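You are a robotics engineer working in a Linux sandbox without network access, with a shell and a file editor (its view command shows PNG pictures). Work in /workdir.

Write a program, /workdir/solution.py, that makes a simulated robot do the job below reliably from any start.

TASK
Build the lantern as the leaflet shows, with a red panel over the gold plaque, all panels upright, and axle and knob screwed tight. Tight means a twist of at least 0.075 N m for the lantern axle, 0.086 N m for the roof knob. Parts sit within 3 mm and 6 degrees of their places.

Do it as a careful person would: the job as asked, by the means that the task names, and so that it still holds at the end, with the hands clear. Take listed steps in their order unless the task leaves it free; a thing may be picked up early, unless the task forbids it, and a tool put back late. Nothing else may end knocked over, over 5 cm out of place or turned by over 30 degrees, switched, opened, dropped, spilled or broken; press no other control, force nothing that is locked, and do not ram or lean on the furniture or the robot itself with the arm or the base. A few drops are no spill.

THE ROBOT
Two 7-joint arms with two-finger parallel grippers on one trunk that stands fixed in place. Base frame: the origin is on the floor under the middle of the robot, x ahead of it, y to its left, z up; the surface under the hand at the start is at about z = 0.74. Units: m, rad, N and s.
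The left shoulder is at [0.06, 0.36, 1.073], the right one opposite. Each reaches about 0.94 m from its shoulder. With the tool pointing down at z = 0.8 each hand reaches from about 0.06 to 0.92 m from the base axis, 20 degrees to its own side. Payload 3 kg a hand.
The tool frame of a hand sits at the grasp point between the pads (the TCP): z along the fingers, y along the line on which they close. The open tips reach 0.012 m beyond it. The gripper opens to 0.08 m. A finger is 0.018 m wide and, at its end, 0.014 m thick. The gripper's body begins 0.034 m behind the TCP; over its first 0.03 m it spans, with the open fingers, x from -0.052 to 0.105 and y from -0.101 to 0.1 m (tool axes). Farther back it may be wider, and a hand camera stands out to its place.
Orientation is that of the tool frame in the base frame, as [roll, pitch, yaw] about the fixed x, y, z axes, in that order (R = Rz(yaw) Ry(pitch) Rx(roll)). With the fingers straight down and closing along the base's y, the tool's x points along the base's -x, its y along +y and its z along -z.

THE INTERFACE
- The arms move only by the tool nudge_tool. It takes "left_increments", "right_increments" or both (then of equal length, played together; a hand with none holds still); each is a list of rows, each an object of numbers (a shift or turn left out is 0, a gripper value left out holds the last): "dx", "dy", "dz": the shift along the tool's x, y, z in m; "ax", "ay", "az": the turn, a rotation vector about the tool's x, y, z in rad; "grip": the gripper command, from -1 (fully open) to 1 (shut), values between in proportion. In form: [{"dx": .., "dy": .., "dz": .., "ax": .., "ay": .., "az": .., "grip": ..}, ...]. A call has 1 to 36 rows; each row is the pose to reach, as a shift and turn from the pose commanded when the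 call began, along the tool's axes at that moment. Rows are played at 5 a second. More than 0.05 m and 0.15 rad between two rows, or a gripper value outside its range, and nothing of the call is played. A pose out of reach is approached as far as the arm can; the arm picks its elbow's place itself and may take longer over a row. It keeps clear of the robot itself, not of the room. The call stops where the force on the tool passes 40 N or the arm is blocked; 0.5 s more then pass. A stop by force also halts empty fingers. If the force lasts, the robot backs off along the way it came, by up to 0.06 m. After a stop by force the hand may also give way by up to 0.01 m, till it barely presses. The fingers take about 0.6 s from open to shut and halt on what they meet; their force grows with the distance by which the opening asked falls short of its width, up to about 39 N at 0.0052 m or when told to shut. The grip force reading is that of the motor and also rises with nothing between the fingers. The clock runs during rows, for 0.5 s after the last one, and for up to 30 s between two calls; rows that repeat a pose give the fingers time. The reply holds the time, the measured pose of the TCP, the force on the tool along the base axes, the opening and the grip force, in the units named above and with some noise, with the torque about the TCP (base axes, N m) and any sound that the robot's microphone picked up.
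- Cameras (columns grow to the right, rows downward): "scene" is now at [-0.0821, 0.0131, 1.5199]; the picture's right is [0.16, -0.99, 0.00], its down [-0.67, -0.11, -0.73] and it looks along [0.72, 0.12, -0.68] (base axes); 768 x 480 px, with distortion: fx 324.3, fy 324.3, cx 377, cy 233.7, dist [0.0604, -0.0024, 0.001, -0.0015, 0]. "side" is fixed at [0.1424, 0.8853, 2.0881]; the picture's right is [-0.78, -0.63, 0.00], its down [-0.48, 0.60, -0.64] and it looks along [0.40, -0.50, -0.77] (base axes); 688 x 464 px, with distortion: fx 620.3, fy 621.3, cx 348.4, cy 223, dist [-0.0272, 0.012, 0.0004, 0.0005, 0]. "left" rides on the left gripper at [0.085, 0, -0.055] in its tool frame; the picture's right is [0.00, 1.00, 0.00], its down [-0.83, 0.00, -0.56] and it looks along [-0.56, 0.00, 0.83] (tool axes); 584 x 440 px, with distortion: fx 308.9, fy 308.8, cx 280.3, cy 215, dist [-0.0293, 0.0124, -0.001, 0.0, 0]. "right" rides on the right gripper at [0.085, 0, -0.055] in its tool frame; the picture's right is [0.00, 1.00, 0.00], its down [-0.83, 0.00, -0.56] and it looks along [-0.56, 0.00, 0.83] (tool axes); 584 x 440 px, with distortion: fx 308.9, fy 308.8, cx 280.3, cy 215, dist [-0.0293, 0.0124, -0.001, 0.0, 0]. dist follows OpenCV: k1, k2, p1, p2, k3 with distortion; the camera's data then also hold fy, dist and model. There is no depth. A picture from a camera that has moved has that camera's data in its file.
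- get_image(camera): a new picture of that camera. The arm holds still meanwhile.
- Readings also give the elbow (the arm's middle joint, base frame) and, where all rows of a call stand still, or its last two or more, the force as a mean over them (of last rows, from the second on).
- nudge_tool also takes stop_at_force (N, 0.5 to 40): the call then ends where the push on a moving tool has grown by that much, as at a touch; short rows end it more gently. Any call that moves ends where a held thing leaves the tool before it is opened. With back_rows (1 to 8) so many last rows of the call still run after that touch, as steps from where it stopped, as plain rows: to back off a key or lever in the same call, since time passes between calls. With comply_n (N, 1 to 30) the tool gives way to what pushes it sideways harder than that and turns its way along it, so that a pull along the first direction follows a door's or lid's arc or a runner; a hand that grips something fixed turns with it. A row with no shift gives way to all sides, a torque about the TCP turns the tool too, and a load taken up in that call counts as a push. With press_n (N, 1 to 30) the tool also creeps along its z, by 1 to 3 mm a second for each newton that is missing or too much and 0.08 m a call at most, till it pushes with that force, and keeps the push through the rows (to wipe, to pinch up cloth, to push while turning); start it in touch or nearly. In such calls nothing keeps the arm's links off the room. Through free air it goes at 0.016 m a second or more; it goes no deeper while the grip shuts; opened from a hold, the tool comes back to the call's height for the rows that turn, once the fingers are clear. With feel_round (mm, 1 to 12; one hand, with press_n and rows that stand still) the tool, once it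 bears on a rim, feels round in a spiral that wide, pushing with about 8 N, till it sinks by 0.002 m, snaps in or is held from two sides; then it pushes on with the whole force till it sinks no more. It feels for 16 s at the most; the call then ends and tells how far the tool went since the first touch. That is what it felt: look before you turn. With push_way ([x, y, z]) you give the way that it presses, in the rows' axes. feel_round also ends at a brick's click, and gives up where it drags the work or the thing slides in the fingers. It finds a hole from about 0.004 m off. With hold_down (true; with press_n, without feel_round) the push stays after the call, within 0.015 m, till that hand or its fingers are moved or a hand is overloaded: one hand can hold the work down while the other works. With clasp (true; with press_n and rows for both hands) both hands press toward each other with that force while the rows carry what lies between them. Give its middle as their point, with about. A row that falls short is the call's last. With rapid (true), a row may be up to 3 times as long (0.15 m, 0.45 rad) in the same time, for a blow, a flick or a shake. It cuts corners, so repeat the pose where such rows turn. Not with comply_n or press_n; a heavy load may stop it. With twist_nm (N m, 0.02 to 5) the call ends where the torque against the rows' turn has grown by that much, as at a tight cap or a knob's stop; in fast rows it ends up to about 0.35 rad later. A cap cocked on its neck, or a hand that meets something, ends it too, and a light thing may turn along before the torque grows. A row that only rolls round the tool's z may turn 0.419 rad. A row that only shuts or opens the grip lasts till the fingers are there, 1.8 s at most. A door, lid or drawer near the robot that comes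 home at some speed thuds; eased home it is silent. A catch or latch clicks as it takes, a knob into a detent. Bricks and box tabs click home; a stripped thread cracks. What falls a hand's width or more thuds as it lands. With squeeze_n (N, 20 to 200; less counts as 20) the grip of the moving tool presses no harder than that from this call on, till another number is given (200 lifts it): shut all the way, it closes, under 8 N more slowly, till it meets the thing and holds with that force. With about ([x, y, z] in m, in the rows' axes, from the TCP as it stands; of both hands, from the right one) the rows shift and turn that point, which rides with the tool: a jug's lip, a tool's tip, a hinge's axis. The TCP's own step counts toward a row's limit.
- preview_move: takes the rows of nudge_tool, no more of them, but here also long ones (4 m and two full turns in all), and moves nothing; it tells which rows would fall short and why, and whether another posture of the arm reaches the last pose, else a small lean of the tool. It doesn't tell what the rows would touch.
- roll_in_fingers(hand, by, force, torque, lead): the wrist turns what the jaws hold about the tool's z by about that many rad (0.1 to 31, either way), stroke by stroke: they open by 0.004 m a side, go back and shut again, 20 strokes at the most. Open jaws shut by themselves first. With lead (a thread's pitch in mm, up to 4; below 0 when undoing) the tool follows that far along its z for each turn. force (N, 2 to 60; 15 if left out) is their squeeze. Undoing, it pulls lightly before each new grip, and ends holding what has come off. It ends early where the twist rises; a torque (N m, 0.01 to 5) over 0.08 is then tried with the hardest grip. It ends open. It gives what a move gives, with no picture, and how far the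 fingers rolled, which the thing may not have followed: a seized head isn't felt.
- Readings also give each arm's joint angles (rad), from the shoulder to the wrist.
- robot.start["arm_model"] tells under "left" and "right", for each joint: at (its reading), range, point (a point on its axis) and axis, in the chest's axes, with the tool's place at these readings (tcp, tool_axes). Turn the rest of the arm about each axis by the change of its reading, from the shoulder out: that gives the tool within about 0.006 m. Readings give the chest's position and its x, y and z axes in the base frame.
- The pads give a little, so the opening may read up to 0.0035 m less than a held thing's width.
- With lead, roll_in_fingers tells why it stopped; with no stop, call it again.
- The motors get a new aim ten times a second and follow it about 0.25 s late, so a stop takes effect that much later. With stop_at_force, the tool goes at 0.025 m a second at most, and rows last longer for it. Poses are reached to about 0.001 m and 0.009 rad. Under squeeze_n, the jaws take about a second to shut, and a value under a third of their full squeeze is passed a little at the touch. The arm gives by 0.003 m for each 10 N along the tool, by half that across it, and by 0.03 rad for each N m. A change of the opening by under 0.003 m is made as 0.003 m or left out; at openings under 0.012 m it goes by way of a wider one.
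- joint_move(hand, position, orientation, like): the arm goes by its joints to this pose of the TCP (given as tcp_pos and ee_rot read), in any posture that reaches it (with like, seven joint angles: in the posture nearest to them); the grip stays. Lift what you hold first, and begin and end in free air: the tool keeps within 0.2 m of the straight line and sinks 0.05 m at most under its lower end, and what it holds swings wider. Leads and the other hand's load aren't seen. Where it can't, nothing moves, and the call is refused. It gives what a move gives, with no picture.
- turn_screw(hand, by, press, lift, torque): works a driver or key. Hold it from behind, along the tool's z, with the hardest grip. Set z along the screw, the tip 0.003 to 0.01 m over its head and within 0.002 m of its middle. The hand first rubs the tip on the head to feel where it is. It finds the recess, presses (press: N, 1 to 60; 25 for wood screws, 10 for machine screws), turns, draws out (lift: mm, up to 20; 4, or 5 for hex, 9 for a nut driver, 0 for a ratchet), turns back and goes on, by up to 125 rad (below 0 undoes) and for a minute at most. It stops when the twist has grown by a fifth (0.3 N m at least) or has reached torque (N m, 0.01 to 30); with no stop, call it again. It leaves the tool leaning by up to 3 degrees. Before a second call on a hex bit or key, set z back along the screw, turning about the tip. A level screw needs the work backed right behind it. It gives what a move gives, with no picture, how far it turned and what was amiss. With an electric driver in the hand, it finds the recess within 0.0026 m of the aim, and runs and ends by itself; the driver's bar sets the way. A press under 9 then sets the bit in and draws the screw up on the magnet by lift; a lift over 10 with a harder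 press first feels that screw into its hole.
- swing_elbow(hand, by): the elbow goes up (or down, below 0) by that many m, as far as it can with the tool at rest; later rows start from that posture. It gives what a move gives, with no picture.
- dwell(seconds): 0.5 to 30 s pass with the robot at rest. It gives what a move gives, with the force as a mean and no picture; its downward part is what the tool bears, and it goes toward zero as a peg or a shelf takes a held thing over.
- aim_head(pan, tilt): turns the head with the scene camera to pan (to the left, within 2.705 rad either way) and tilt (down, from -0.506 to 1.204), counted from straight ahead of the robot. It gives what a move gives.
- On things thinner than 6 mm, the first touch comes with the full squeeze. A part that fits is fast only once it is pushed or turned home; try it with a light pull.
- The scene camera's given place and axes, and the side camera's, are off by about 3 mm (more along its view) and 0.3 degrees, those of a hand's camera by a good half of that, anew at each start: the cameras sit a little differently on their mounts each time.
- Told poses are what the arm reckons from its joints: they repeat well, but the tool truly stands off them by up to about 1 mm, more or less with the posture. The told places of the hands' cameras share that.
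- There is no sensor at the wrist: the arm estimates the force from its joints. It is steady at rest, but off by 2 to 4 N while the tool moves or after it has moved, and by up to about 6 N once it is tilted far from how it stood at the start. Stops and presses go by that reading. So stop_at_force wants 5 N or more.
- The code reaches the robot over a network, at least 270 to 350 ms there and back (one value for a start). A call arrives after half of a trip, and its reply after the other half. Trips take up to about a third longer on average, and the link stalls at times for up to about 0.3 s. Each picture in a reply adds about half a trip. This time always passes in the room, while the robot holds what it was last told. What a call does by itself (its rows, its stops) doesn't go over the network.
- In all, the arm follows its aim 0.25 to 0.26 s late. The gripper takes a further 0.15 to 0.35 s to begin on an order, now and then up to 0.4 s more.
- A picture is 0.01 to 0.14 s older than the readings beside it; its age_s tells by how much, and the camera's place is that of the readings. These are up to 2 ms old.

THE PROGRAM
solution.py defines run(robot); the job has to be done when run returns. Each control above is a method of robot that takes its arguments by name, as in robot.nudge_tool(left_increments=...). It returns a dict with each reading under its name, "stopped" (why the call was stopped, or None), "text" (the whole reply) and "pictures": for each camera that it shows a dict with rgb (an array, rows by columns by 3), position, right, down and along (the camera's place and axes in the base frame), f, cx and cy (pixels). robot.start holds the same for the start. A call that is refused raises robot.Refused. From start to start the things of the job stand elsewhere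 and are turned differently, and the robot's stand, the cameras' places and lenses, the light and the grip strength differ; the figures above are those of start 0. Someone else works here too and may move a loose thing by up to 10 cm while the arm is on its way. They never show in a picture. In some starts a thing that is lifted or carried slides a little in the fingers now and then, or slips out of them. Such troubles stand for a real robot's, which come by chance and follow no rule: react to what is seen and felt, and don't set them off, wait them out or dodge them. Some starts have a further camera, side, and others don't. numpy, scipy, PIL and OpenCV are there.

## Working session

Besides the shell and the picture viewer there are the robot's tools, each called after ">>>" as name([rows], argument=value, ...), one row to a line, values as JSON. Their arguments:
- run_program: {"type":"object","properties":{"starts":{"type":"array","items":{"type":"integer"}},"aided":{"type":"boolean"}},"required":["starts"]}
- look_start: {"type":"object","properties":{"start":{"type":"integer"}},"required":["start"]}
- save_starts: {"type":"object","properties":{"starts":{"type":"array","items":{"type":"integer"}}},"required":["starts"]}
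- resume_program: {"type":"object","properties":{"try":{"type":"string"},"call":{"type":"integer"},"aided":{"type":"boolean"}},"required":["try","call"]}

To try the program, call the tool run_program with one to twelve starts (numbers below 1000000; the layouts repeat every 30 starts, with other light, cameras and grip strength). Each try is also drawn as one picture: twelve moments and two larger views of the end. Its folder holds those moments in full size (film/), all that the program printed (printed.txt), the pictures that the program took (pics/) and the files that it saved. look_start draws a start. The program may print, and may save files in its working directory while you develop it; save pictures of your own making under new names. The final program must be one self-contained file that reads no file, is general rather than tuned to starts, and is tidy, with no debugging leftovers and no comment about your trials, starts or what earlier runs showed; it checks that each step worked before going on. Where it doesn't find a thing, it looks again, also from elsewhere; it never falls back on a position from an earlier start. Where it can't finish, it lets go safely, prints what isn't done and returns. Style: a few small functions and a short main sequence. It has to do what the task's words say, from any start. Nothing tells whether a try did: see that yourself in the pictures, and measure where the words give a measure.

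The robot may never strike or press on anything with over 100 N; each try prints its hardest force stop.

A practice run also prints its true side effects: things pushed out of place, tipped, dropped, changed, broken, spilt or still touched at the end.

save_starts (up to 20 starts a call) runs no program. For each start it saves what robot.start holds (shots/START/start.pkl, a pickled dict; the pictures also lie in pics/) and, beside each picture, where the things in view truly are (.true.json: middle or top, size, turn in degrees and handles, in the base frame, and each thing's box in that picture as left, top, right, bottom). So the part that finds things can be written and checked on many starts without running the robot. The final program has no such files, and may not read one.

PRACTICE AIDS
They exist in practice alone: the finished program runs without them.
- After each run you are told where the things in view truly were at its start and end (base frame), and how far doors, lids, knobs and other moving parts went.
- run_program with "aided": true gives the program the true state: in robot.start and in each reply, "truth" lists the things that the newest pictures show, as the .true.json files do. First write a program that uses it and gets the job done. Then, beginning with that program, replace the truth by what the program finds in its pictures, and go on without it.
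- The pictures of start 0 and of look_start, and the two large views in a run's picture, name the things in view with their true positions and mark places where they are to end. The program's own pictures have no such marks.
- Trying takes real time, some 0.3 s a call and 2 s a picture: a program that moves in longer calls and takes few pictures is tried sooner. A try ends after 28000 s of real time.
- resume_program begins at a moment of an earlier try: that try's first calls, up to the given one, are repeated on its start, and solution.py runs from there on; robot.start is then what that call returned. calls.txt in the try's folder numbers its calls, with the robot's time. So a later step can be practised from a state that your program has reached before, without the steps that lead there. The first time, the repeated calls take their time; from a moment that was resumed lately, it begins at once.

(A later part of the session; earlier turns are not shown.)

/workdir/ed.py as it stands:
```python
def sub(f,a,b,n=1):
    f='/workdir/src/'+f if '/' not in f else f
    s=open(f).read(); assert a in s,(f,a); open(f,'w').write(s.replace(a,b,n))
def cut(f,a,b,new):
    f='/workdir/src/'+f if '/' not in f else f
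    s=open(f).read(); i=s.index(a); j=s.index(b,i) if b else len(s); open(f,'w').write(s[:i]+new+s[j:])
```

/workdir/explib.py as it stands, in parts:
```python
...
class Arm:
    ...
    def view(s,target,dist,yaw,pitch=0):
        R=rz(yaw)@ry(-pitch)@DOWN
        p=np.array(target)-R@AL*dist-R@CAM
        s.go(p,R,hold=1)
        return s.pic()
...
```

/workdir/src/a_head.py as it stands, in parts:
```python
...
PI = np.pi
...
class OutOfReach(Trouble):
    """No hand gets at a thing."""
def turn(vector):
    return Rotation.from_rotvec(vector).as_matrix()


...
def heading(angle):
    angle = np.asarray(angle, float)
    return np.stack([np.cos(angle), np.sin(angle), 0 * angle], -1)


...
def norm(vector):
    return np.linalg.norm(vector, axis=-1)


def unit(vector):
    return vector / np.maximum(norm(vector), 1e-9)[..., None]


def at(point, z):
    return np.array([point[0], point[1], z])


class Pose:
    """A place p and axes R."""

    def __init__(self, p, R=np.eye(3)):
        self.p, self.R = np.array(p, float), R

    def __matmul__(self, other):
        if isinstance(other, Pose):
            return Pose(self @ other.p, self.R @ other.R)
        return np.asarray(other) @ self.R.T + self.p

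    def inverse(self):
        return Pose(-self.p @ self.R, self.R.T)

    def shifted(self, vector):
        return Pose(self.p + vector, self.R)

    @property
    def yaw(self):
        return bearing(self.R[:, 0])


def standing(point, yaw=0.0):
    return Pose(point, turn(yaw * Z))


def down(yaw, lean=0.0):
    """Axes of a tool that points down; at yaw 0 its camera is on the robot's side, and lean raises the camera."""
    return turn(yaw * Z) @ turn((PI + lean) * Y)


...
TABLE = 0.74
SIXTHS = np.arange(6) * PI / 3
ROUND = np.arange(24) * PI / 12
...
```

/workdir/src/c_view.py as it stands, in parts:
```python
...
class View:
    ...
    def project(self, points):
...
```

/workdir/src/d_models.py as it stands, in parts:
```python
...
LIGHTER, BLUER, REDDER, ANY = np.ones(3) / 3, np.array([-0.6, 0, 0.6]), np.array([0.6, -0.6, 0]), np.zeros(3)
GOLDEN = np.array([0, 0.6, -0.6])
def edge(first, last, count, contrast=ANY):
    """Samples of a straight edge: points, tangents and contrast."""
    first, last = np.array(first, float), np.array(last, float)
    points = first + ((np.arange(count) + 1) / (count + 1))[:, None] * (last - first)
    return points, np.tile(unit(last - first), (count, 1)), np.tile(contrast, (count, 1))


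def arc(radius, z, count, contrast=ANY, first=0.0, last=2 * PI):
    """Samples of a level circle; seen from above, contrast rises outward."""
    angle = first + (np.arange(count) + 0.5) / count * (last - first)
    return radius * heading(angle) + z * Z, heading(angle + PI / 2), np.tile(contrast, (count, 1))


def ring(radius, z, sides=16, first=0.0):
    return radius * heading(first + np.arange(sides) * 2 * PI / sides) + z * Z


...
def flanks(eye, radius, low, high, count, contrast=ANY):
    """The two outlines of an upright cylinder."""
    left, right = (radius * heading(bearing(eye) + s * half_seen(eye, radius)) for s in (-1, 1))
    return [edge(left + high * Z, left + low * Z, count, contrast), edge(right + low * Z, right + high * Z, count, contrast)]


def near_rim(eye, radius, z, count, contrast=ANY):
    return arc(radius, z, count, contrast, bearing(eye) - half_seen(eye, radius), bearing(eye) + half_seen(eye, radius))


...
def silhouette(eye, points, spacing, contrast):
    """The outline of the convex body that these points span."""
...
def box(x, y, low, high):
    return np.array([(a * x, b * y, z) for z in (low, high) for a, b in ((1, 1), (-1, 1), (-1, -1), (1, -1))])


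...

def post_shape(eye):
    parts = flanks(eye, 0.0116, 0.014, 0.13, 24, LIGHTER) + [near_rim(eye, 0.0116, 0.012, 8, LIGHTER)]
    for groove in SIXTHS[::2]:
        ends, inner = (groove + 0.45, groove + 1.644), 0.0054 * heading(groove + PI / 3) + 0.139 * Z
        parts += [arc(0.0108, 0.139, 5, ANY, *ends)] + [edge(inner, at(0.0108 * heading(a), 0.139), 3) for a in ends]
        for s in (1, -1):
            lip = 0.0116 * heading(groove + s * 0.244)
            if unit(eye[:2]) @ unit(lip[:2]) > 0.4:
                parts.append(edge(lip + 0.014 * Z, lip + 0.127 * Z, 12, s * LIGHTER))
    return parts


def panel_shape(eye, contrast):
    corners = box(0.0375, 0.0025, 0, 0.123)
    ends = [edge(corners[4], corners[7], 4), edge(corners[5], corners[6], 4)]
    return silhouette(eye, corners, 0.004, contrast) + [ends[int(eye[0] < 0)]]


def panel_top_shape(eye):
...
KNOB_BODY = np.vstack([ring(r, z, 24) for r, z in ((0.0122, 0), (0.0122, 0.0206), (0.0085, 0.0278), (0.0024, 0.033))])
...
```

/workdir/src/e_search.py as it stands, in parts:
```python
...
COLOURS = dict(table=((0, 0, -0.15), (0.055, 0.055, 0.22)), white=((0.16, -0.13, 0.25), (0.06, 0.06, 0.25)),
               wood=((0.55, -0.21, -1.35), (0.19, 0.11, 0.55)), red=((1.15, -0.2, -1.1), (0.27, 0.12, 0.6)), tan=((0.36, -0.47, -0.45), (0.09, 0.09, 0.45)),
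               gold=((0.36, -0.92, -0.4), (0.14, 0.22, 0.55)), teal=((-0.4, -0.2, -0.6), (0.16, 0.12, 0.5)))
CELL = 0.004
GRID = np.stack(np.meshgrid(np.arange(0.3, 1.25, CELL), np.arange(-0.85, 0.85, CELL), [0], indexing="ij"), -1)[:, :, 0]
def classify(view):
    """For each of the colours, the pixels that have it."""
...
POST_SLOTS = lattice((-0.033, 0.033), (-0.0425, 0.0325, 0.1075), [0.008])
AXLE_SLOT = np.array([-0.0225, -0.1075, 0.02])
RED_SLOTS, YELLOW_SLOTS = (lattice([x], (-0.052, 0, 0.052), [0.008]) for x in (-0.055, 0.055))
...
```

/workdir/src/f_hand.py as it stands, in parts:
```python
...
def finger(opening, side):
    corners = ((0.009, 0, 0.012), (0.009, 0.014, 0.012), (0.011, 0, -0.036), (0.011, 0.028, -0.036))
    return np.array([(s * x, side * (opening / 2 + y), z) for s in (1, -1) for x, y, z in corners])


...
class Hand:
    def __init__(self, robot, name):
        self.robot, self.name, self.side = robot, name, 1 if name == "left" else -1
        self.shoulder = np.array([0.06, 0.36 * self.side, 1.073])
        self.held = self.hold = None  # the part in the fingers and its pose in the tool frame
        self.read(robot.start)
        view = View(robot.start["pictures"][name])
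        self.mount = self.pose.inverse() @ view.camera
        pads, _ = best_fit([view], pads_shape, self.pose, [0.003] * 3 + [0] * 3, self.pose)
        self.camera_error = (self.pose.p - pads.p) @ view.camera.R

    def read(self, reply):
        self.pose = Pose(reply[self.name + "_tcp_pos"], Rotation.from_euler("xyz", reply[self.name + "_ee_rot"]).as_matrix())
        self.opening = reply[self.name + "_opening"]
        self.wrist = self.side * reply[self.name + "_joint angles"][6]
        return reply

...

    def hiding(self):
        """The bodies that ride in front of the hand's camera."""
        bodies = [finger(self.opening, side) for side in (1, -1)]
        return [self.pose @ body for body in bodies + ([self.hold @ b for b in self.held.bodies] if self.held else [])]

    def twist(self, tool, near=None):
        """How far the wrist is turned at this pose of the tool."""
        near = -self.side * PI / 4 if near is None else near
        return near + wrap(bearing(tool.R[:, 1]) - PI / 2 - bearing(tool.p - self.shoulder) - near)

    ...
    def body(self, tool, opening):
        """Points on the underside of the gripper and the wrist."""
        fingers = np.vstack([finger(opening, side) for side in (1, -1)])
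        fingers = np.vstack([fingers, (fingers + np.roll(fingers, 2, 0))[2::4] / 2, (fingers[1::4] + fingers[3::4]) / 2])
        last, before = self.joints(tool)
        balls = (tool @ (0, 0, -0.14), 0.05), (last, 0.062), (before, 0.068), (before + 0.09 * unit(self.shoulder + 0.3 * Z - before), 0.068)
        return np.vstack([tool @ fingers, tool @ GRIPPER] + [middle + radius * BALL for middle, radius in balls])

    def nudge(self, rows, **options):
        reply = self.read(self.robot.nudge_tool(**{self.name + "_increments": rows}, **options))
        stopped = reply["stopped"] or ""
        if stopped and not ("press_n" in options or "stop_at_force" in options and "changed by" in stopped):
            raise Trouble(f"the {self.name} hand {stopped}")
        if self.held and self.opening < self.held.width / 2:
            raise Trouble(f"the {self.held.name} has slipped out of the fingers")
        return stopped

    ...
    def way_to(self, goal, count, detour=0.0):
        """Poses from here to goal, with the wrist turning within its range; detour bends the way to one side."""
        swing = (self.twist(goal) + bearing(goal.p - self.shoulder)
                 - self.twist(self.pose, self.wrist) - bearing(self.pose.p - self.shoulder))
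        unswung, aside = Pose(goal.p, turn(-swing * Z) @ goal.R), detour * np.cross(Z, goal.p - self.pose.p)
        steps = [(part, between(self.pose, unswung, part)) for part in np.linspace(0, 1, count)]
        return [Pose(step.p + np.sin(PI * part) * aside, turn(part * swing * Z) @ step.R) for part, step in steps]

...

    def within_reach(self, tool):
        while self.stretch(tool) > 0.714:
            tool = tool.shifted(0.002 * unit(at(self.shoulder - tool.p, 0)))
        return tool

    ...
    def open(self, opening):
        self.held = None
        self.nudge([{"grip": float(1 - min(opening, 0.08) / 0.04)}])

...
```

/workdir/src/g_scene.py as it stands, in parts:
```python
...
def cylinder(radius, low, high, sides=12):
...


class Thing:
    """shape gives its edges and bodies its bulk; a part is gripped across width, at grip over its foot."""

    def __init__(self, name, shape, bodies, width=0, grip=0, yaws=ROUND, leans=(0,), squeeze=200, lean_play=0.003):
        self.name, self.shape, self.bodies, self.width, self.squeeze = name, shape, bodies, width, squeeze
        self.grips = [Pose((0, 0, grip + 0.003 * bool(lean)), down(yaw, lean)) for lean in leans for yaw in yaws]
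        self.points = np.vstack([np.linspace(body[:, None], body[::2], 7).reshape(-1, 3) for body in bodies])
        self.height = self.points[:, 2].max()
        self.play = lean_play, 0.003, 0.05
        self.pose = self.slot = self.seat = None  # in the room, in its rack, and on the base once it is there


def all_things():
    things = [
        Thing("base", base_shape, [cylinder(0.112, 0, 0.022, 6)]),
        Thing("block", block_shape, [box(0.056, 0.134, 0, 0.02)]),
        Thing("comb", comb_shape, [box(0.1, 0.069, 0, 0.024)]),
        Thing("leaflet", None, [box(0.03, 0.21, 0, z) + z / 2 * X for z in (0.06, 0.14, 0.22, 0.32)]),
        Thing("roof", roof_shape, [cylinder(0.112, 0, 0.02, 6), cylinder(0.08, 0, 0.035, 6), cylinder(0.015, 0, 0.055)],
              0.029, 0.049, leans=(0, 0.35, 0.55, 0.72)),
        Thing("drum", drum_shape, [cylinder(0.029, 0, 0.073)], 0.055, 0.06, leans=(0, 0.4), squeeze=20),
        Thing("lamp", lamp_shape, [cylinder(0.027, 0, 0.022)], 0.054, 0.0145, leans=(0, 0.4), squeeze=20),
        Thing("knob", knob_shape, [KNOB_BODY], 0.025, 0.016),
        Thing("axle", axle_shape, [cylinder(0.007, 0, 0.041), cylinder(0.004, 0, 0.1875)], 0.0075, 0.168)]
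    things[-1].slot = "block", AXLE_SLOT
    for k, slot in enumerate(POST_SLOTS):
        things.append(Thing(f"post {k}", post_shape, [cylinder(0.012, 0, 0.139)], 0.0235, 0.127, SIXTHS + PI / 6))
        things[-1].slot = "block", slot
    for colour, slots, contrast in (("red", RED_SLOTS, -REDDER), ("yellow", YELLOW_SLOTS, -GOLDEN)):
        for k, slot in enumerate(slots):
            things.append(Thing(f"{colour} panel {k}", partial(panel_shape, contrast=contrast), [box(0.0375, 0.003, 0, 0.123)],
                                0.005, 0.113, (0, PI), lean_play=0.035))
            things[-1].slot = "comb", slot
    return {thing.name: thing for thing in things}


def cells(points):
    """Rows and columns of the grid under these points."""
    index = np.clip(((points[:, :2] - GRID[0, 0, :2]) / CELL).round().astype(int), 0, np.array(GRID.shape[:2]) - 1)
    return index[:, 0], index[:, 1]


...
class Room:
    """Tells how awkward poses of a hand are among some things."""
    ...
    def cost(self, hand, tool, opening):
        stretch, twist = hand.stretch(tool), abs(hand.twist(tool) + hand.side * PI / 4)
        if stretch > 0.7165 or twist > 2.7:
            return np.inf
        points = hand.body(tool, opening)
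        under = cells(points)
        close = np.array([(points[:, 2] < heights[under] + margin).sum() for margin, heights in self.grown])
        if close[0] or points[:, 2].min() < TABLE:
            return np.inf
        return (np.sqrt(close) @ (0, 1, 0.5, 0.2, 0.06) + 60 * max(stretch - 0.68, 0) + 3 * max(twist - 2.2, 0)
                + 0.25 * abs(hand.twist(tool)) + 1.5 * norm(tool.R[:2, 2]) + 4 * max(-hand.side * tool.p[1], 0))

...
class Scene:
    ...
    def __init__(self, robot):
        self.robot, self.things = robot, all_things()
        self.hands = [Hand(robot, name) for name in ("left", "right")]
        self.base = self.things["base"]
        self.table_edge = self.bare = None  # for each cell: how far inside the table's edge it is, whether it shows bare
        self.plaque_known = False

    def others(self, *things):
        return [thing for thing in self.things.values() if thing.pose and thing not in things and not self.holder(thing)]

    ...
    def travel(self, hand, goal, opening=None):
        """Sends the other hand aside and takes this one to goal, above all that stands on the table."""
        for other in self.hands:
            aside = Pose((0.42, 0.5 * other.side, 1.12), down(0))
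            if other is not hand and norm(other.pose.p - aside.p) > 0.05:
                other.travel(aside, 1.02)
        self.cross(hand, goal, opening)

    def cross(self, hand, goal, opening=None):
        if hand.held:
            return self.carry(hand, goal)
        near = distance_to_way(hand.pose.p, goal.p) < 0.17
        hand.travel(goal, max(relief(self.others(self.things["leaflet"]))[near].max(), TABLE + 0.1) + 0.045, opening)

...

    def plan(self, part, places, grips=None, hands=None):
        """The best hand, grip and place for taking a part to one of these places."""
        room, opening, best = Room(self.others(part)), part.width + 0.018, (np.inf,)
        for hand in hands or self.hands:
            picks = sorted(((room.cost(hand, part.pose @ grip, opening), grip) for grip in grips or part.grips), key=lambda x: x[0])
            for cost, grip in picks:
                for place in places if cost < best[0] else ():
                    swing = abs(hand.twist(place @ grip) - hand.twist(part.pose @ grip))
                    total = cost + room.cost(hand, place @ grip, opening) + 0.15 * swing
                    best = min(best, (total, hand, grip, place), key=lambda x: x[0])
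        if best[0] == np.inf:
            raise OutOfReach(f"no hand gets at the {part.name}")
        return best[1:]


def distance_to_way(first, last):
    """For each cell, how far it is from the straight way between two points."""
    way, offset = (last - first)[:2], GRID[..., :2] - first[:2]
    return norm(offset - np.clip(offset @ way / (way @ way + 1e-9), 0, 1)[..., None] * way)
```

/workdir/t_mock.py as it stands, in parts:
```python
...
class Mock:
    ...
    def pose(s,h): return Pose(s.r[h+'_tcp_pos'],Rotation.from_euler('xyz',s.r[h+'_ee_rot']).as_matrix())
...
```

```bash
cd /workdir && cp -r src src_v5 && python - <<'E'
from ed import *
# ---- head
sub('src/a_head.py','''def standing(point''','''class Grip(Pose):
    """The tool's pose in a part's frame, the width that the fingers meet there, and the grip's drawback."""

    def __init__(self, p, R, width, cost=0):
        super().__init__(p, R)
        self.width, self.cost, self.opening = width, cost, min(width + 0.018, 0.08)


def standing(point''')
# ---- shapes
cut('src/d_models.py','def post_shape','def panel_shape','''def post_shape(eye):
    parts = flanks(eye, 0.0116, 0.014, 0.13, 24, LIGHTER) + [near_rim(eye, 0.0116, 0.012, 8, LIGHTER)]
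    from_above = eye[2] > 0.139 + 0.2 * norm(eye[:2])
    for groove in SIXTHS[::2]:
        ends, inner = (groove + 0.45, groove + 1.644), 0.0054 * heading(groove + PI / 3) + 0.139 * Z
        if from_above:
            parts += [arc(0.0108, 0.139, 5, ANY, *ends)] + [edge(inner, at(0.0108 * heading(a), 0.139), 3) for a in ends]
        for s in (1, -1):
            lip = 0.0116 * heading(groove + s * 0.244)
            if unit(eye[:2]) @ unit(lip[:2]) > 0.4:
                parts.append(edge(lip + 0.014 * Z, lip + 0.127 * Z, 12, s * LIGHTER))
    if not from_above:
        tenon = np.vstack([ring(0.0066, 0, 3), ring(0.0098, 0.002, 3), ring(0.0098, 0.012, 3)])
        parts += silhouette(eye, tenon, 0.0015, ANY) + flanks(eye, 0.0116, 0.128, 0.138, 8, LIGHTER)
    return parts


''')
# ---- search
s=open('src/e_search.py').read()
s=s.replace('''               wood=((0.55, -0.21, -1.35), (0.19, 0.11, 0.55)), red=((1.15, -0.2, -1.1), (0.27, 0.12, 0.6)), tan=((0.36, -0.47, -0.45), (0.09, 0.09, 0.45)),
               gold=((0.36, -0.92, -0.4), (0.14, 0.22, 0.55)), teal=((-0.4, -0.2, -0.6), (0.16, 0.12, 0.5)))''','''               wood=((0.55, -0.21, -1.35), (0.19, 0.11, 0.55)), red=((1.15, -0.2, -1.1), (0.27, 0.12, 0.6)),
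               tan=((0.36, -0.47, -0.45), (0.09, 0.09, 0.45)), gold=((0.36, -0.92, -0.4), (0.14, 0.22, 0.55)),
               teal=((-0.4, -0.2, -0.6), (0.16, 0.12, 0.5)))''')
s=s.rstrip('\n')+'''


def blotches(view, colour):
    """The pixels of a colour with the print that it encloses; steel, which mirrors the table, shows as thin lines."""
    if colour == "steel":
        grey = (45 * view.colour.mean(2)).astype(np.uint8)
        return (cv2.absdiff(grey, cv2.medianBlur(grey, 2 * int(4 / (view.camera.p[2] - TABLE)) + 1)) > 3) * view.free
    shows = classify(view)[colour].astype(np.uint8)
    return cv2.drawContours(shows, cv2.findContours(shows, cv2.RETR_EXTERNAL, cv2.CHAIN_APPROX_SIMPLE)[0], -1, 1, -1)


def covered(clues, pixels):
    """The sum of the clues within the outline of these pixels."""
    corners = cv2.convexHull(pixels.round().astype(np.int32))
    low, high = corners.min((0, 1)).clip(0), corners.max((0, 1)).clip(0) + 1
    patch = clues[low[1]:high[1], low[0]:high[0]]
    return patch[cv2.fillConvexPoly(np.zeros(patch.shape, np.uint8), corners - low, 1) > 0].sum() if patch.size else 0


def hunt(views, clues, part, places):
    """The pose near one of these places at which a part's outline covers the most clues, by random trial."""
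    dice, points = np.random.default_rng(0), np.vstack(part.bodies) - part.middle

    def score(p, turns):
        bodies = p[:, None] + points @ turns.transpose(0, 2, 1)
        shows = [[covered(clue, pixels) for pixels in view.project(bodies)] for view, clue in zip(views, clues)]
        float_height = bodies[..., 2].min(1) - TABLE
        return [view.camera.p[2] - TABLE for view in views] @ np.array(shows) - 1e3 * np.maximum(float_height, -100 * float_height)
    turns = turn(dice.uniform(0, 2 * PI, (2000, 1)) * Z) @ turn(PI / 2 * np.array([X, Y, X, 0 * Z] * 500))
    p = places[dice.integers(len(places), size=2000)] + dice.normal(0, 0.015, (2000, 3))
    p[:, 2] = TABLE - (points @ turns.transpose(0, 2, 1))[..., 2].min(1) + dice.exponential(0.01, 2000)
    scores = score(p, turns)
    for size, count in zip(np.geomspace(1, 0.05, 30), np.geomspace(60, 4, 30).astype(int)):
        parents = np.argsort(-scores)[:count].repeat(400 // count)
        jumps = dice.normal(0, size, (len(parents), 6)) * dice.uniform(0.1, 1, (len(parents), 1))
        jumps[::400 // count] = 0
        p, turns = p[parents] + 0.012 * jumps[:, :3], turn(0.3 * jumps[:, 3:]) @ turns[parents]
        scores = score(p, turns)
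        best = scores.reshape(count, -1).argmax(1) + 400 // count * np.arange(count)
        p, turns, scores = p[best], turns[best], scores[best]
    return Pose(p[scores.argmax()], turns[scores.argmax()]) @ Pose(-part.middle)


'''
open('src/e_search.py','w').write(s)
# ---- hand
sub('src/f_hand.py','''        self.held = self.hold = None  # the part in the fingers and its pose in the tool frame
        self.read(robot.start)
''','''        self.aside = Pose((0.42, 0.5 * self.side, 1.12), down(0))
        self.held = self.hold = self.grip = None  # the part in the fingers, its pose in the tool frame, the grip on it
        self.read(robot.start)
        self.easy_posture = self.angles
''')
sub('src/f_hand.py','''        self.wrist = self.side * reply[self.name + "_joint angles"][6]
''','''        self.angles = list(reply[self.name + "_joint angles"])
''')
sub('src/f_hand.py','self.twist(self.pose, self.wrist)','self.twist(self.pose, self.side * self.angles[6])')
sub('src/f_hand.py','''    def hiding(self):''','''    @property
    def bodies(self):
        """The fingers and the gripper's body, in the tool frame."""
        return [finger(self.opening, 1), finger(self.opening, -1), box(0.025, 0.1, -0.036, -0.15), box(0.052, 0.04, -0.046, -0.2)]

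    def hiding(self):''')
sub('src/f_hand.py','''        bodies = [finger(self.opening, side) for side in (1, -1)]
        return [self.pose @ body for body in bodies + ([self.hold @ b for b in self.held.bodies] if self.held else [])]''','''        return [self.pose @ body for body in self.bodies[:2] + ([self.hold @ b for b in self.held.bodies] if self.held else [])]''')
sub('src/f_hand.py','self.opening < self.held.width / 2','self.opening < self.grip.width / 2')
sub('src/f_hand.py','''    def within_reach(self''','''    def ease(self):
        """Brings the arm back to an easy posture, if it has got out of it; the tool is to be in free air."""
        if max(abs(self.angles[2]), abs(self.angles[4])) > 0.8:
            turned = Rotation.from_matrix(self.pose.R).as_euler("xyz").tolist()
            self.read(self.robot.joint_move(hand=self.name, position=self.pose.p.tolist(), orientation=turned, like=self.easy_posture))

    def within_reach(self''')
# ---- scene
cut('src/g_scene.py','class Thing','def cells','''class Thing:
    """shape gives its edges and bodies its bulk; a part is gripped across width, at grip over its foot."""

    def __init__(self, name, colour, shape, bodies, width=0, grip=0, yaws=ROUND, leans=(0,), squeeze=200, lean_play=0.003):
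        self.name, self.colour, self.shape, self.bodies, self.width, self.squeeze = name, colour, shape, bodies, width, squeeze
        self.grips = [Grip((0, 0, grip + 0.003 * bool(lean)), down(yaw, lean), width) for lean in leans for yaw in yaws]
        self.points = np.vstack([np.linspace(body[:, None], body[::2], 7).reshape(-1, 3) for body in bodies])
        self.height = self.points[:, 2].max()
        self.middle = self.height / 2 * Z
        self.play = lean_play, 0.003, 0.05
        self.pose = self.slot = self.seat = None  # in the room, in its rack, and on the base once it is there
        self.fallen = False


def all_things():
    things = [
        Thing("base", "wood", base_shape, [cylinder(0.112, 0, 0.022, 6)]),
        Thing("block", "tan", block_shape, [box(0.056, 0.134, 0, 0.02)]),
        Thing("comb", "tan", comb_shape, [box(0.1, 0.069, 0, 0.024)]),
        Thing("leaflet", "white", None, [box(0.03, 0.21, 0, z) + z / 2 * X for z in (0.06, 0.14, 0.22, 0.32)]),
        Thing("roof", "red", roof_shape, [cylinder(0.112, 0, 0.02, 6), cylinder(0.08, 0, 0.035, 6), cylinder(0.015, 0, 0.055)],
              0.029, 0.049, leans=(0, 0.35, 0.55, 0.72)),
        Thing("drum", "teal", drum_shape, [cylinder(0.029, 0, 0.073)], 0.055, 0.06, leans=(0, 0.4), squeeze=20),
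        Thing("lamp", "white", lamp_shape, [cylinder(0.027, 0, 0.022)], 0.054, 0.0145, leans=(0, 0.4), squeeze=20),
        Thing("knob", "gold", knob_shape, [KNOB_BODY], 0.025, 0.016),
        Thing("axle", "steel", axle_shape, [cylinder(0.007, 0, 0.041), cylinder(0.004, 0, 0.1875)], 0.0075, 0.168)]
    things[-1].slot = "block", AXLE_SLOT
    for k, slot in enumerate(POST_SLOTS):
        things.append(Thing(f"post {k + 1}", "wood", post_shape, [cylinder(0.012, 0, 0.139)], 0.0235, 0.127, SIXTHS + PI / 6))
        things[-1].slot = "block", slot
    for name, colour, slots, contrast in (("red", "red", RED_SLOTS, -REDDER), ("yellow", "gold", YELLOW_SLOTS, -GOLDEN)):
        for k, slot in enumerate(slots):
            things.append(Thing(f"{name} panel {k + 1}", colour, partial(panel_shape, contrast=contrast),
                                [box(0.0375, 0.0025, 0, 0.123)], 0.005, 0.113, (0, PI), lean_play=0.035))
            things[-1].slot = "comb", slot
    return {thing.name: thing for thing in things}


''')
sub('src/g_scene.py','''        if stretch > 0.7165 or twist > 2.7:''','''        if not 0.3 < stretch < 0.7165 or twist + 0.7 * norm(tool.R[:2, 2]) > 2.7:''')
sub('src/g_scene.py','''        if close[0] or points[:, 2].min() < TABLE:''','''        if (points[:, 2] < np.maximum(self.grown[0][1][under], TABLE - 0.001)).any():''')
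sub('src/g_scene.py','''        self.plaque_known = False
''','''        self.plaque_known = False
        self.busy = None  # the part that was last reached for
''')
cut('src/g_scene.py','''        for other in self.hands:
            aside''','''    def cross''','''        for other in self.hands:
            if other is not hand and not other.held and norm(other.pose.p - other.aside.p) > 0.05:
                other.travel(other.aside, 1.02)
                other.ease()
        self.cross(hand, goal, opening)

''')
cut('src/g_scene.py','    def plan(self','def distance_to_way','''    def plan(self, part, places, grips):
        """The best hand, grip and place for taking a part to one of these places, if there are any."""
        room, best = Room(self.others(part)), (np.inf,)
        for hand in self.hands:
            picks = [(room.cost(hand, part.pose @ grip, grip.opening) + grip.cost, grip) for grip in grips]
            for cost, grip in sorted(picks, key=lambda pick: pick[0]):
                for place in places or [part.pose] if cost < best[0] else ():
                    swing = abs(hand.twist(place @ grip) - hand.twist(part.pose @ grip))
                    total = cost + room.cost(hand, place @ grip, grip.opening) + 0.15 * swing
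                    best = min(best, (total, hand, grip, place), key=lambda option: option[0])
        if best[0] == np.inf:
            raise OutOfReach(f"no hand gets at the {part.name}")
        return best[1:]


''')
E
grep -n "def sub" -A12 ed.py | head -30
```

```text
1:def sub(f,a,b,n=1):
2-    f='/workdir/src/'+f if '/' not in f else f
3-    s=open(f).read(); assert a in s,(f,a); open(f,'w').write(s.replace(a,b,n))
4-def cut(f,a,b,new):
5-    f='/workdir/src/'+f if '/' not in f else f
6-    s=open(f).read(); i=s.index(a); j=s.index(b,i) if b else len(s); open(f,'w').write(s[:i]+new+s[j:])
```

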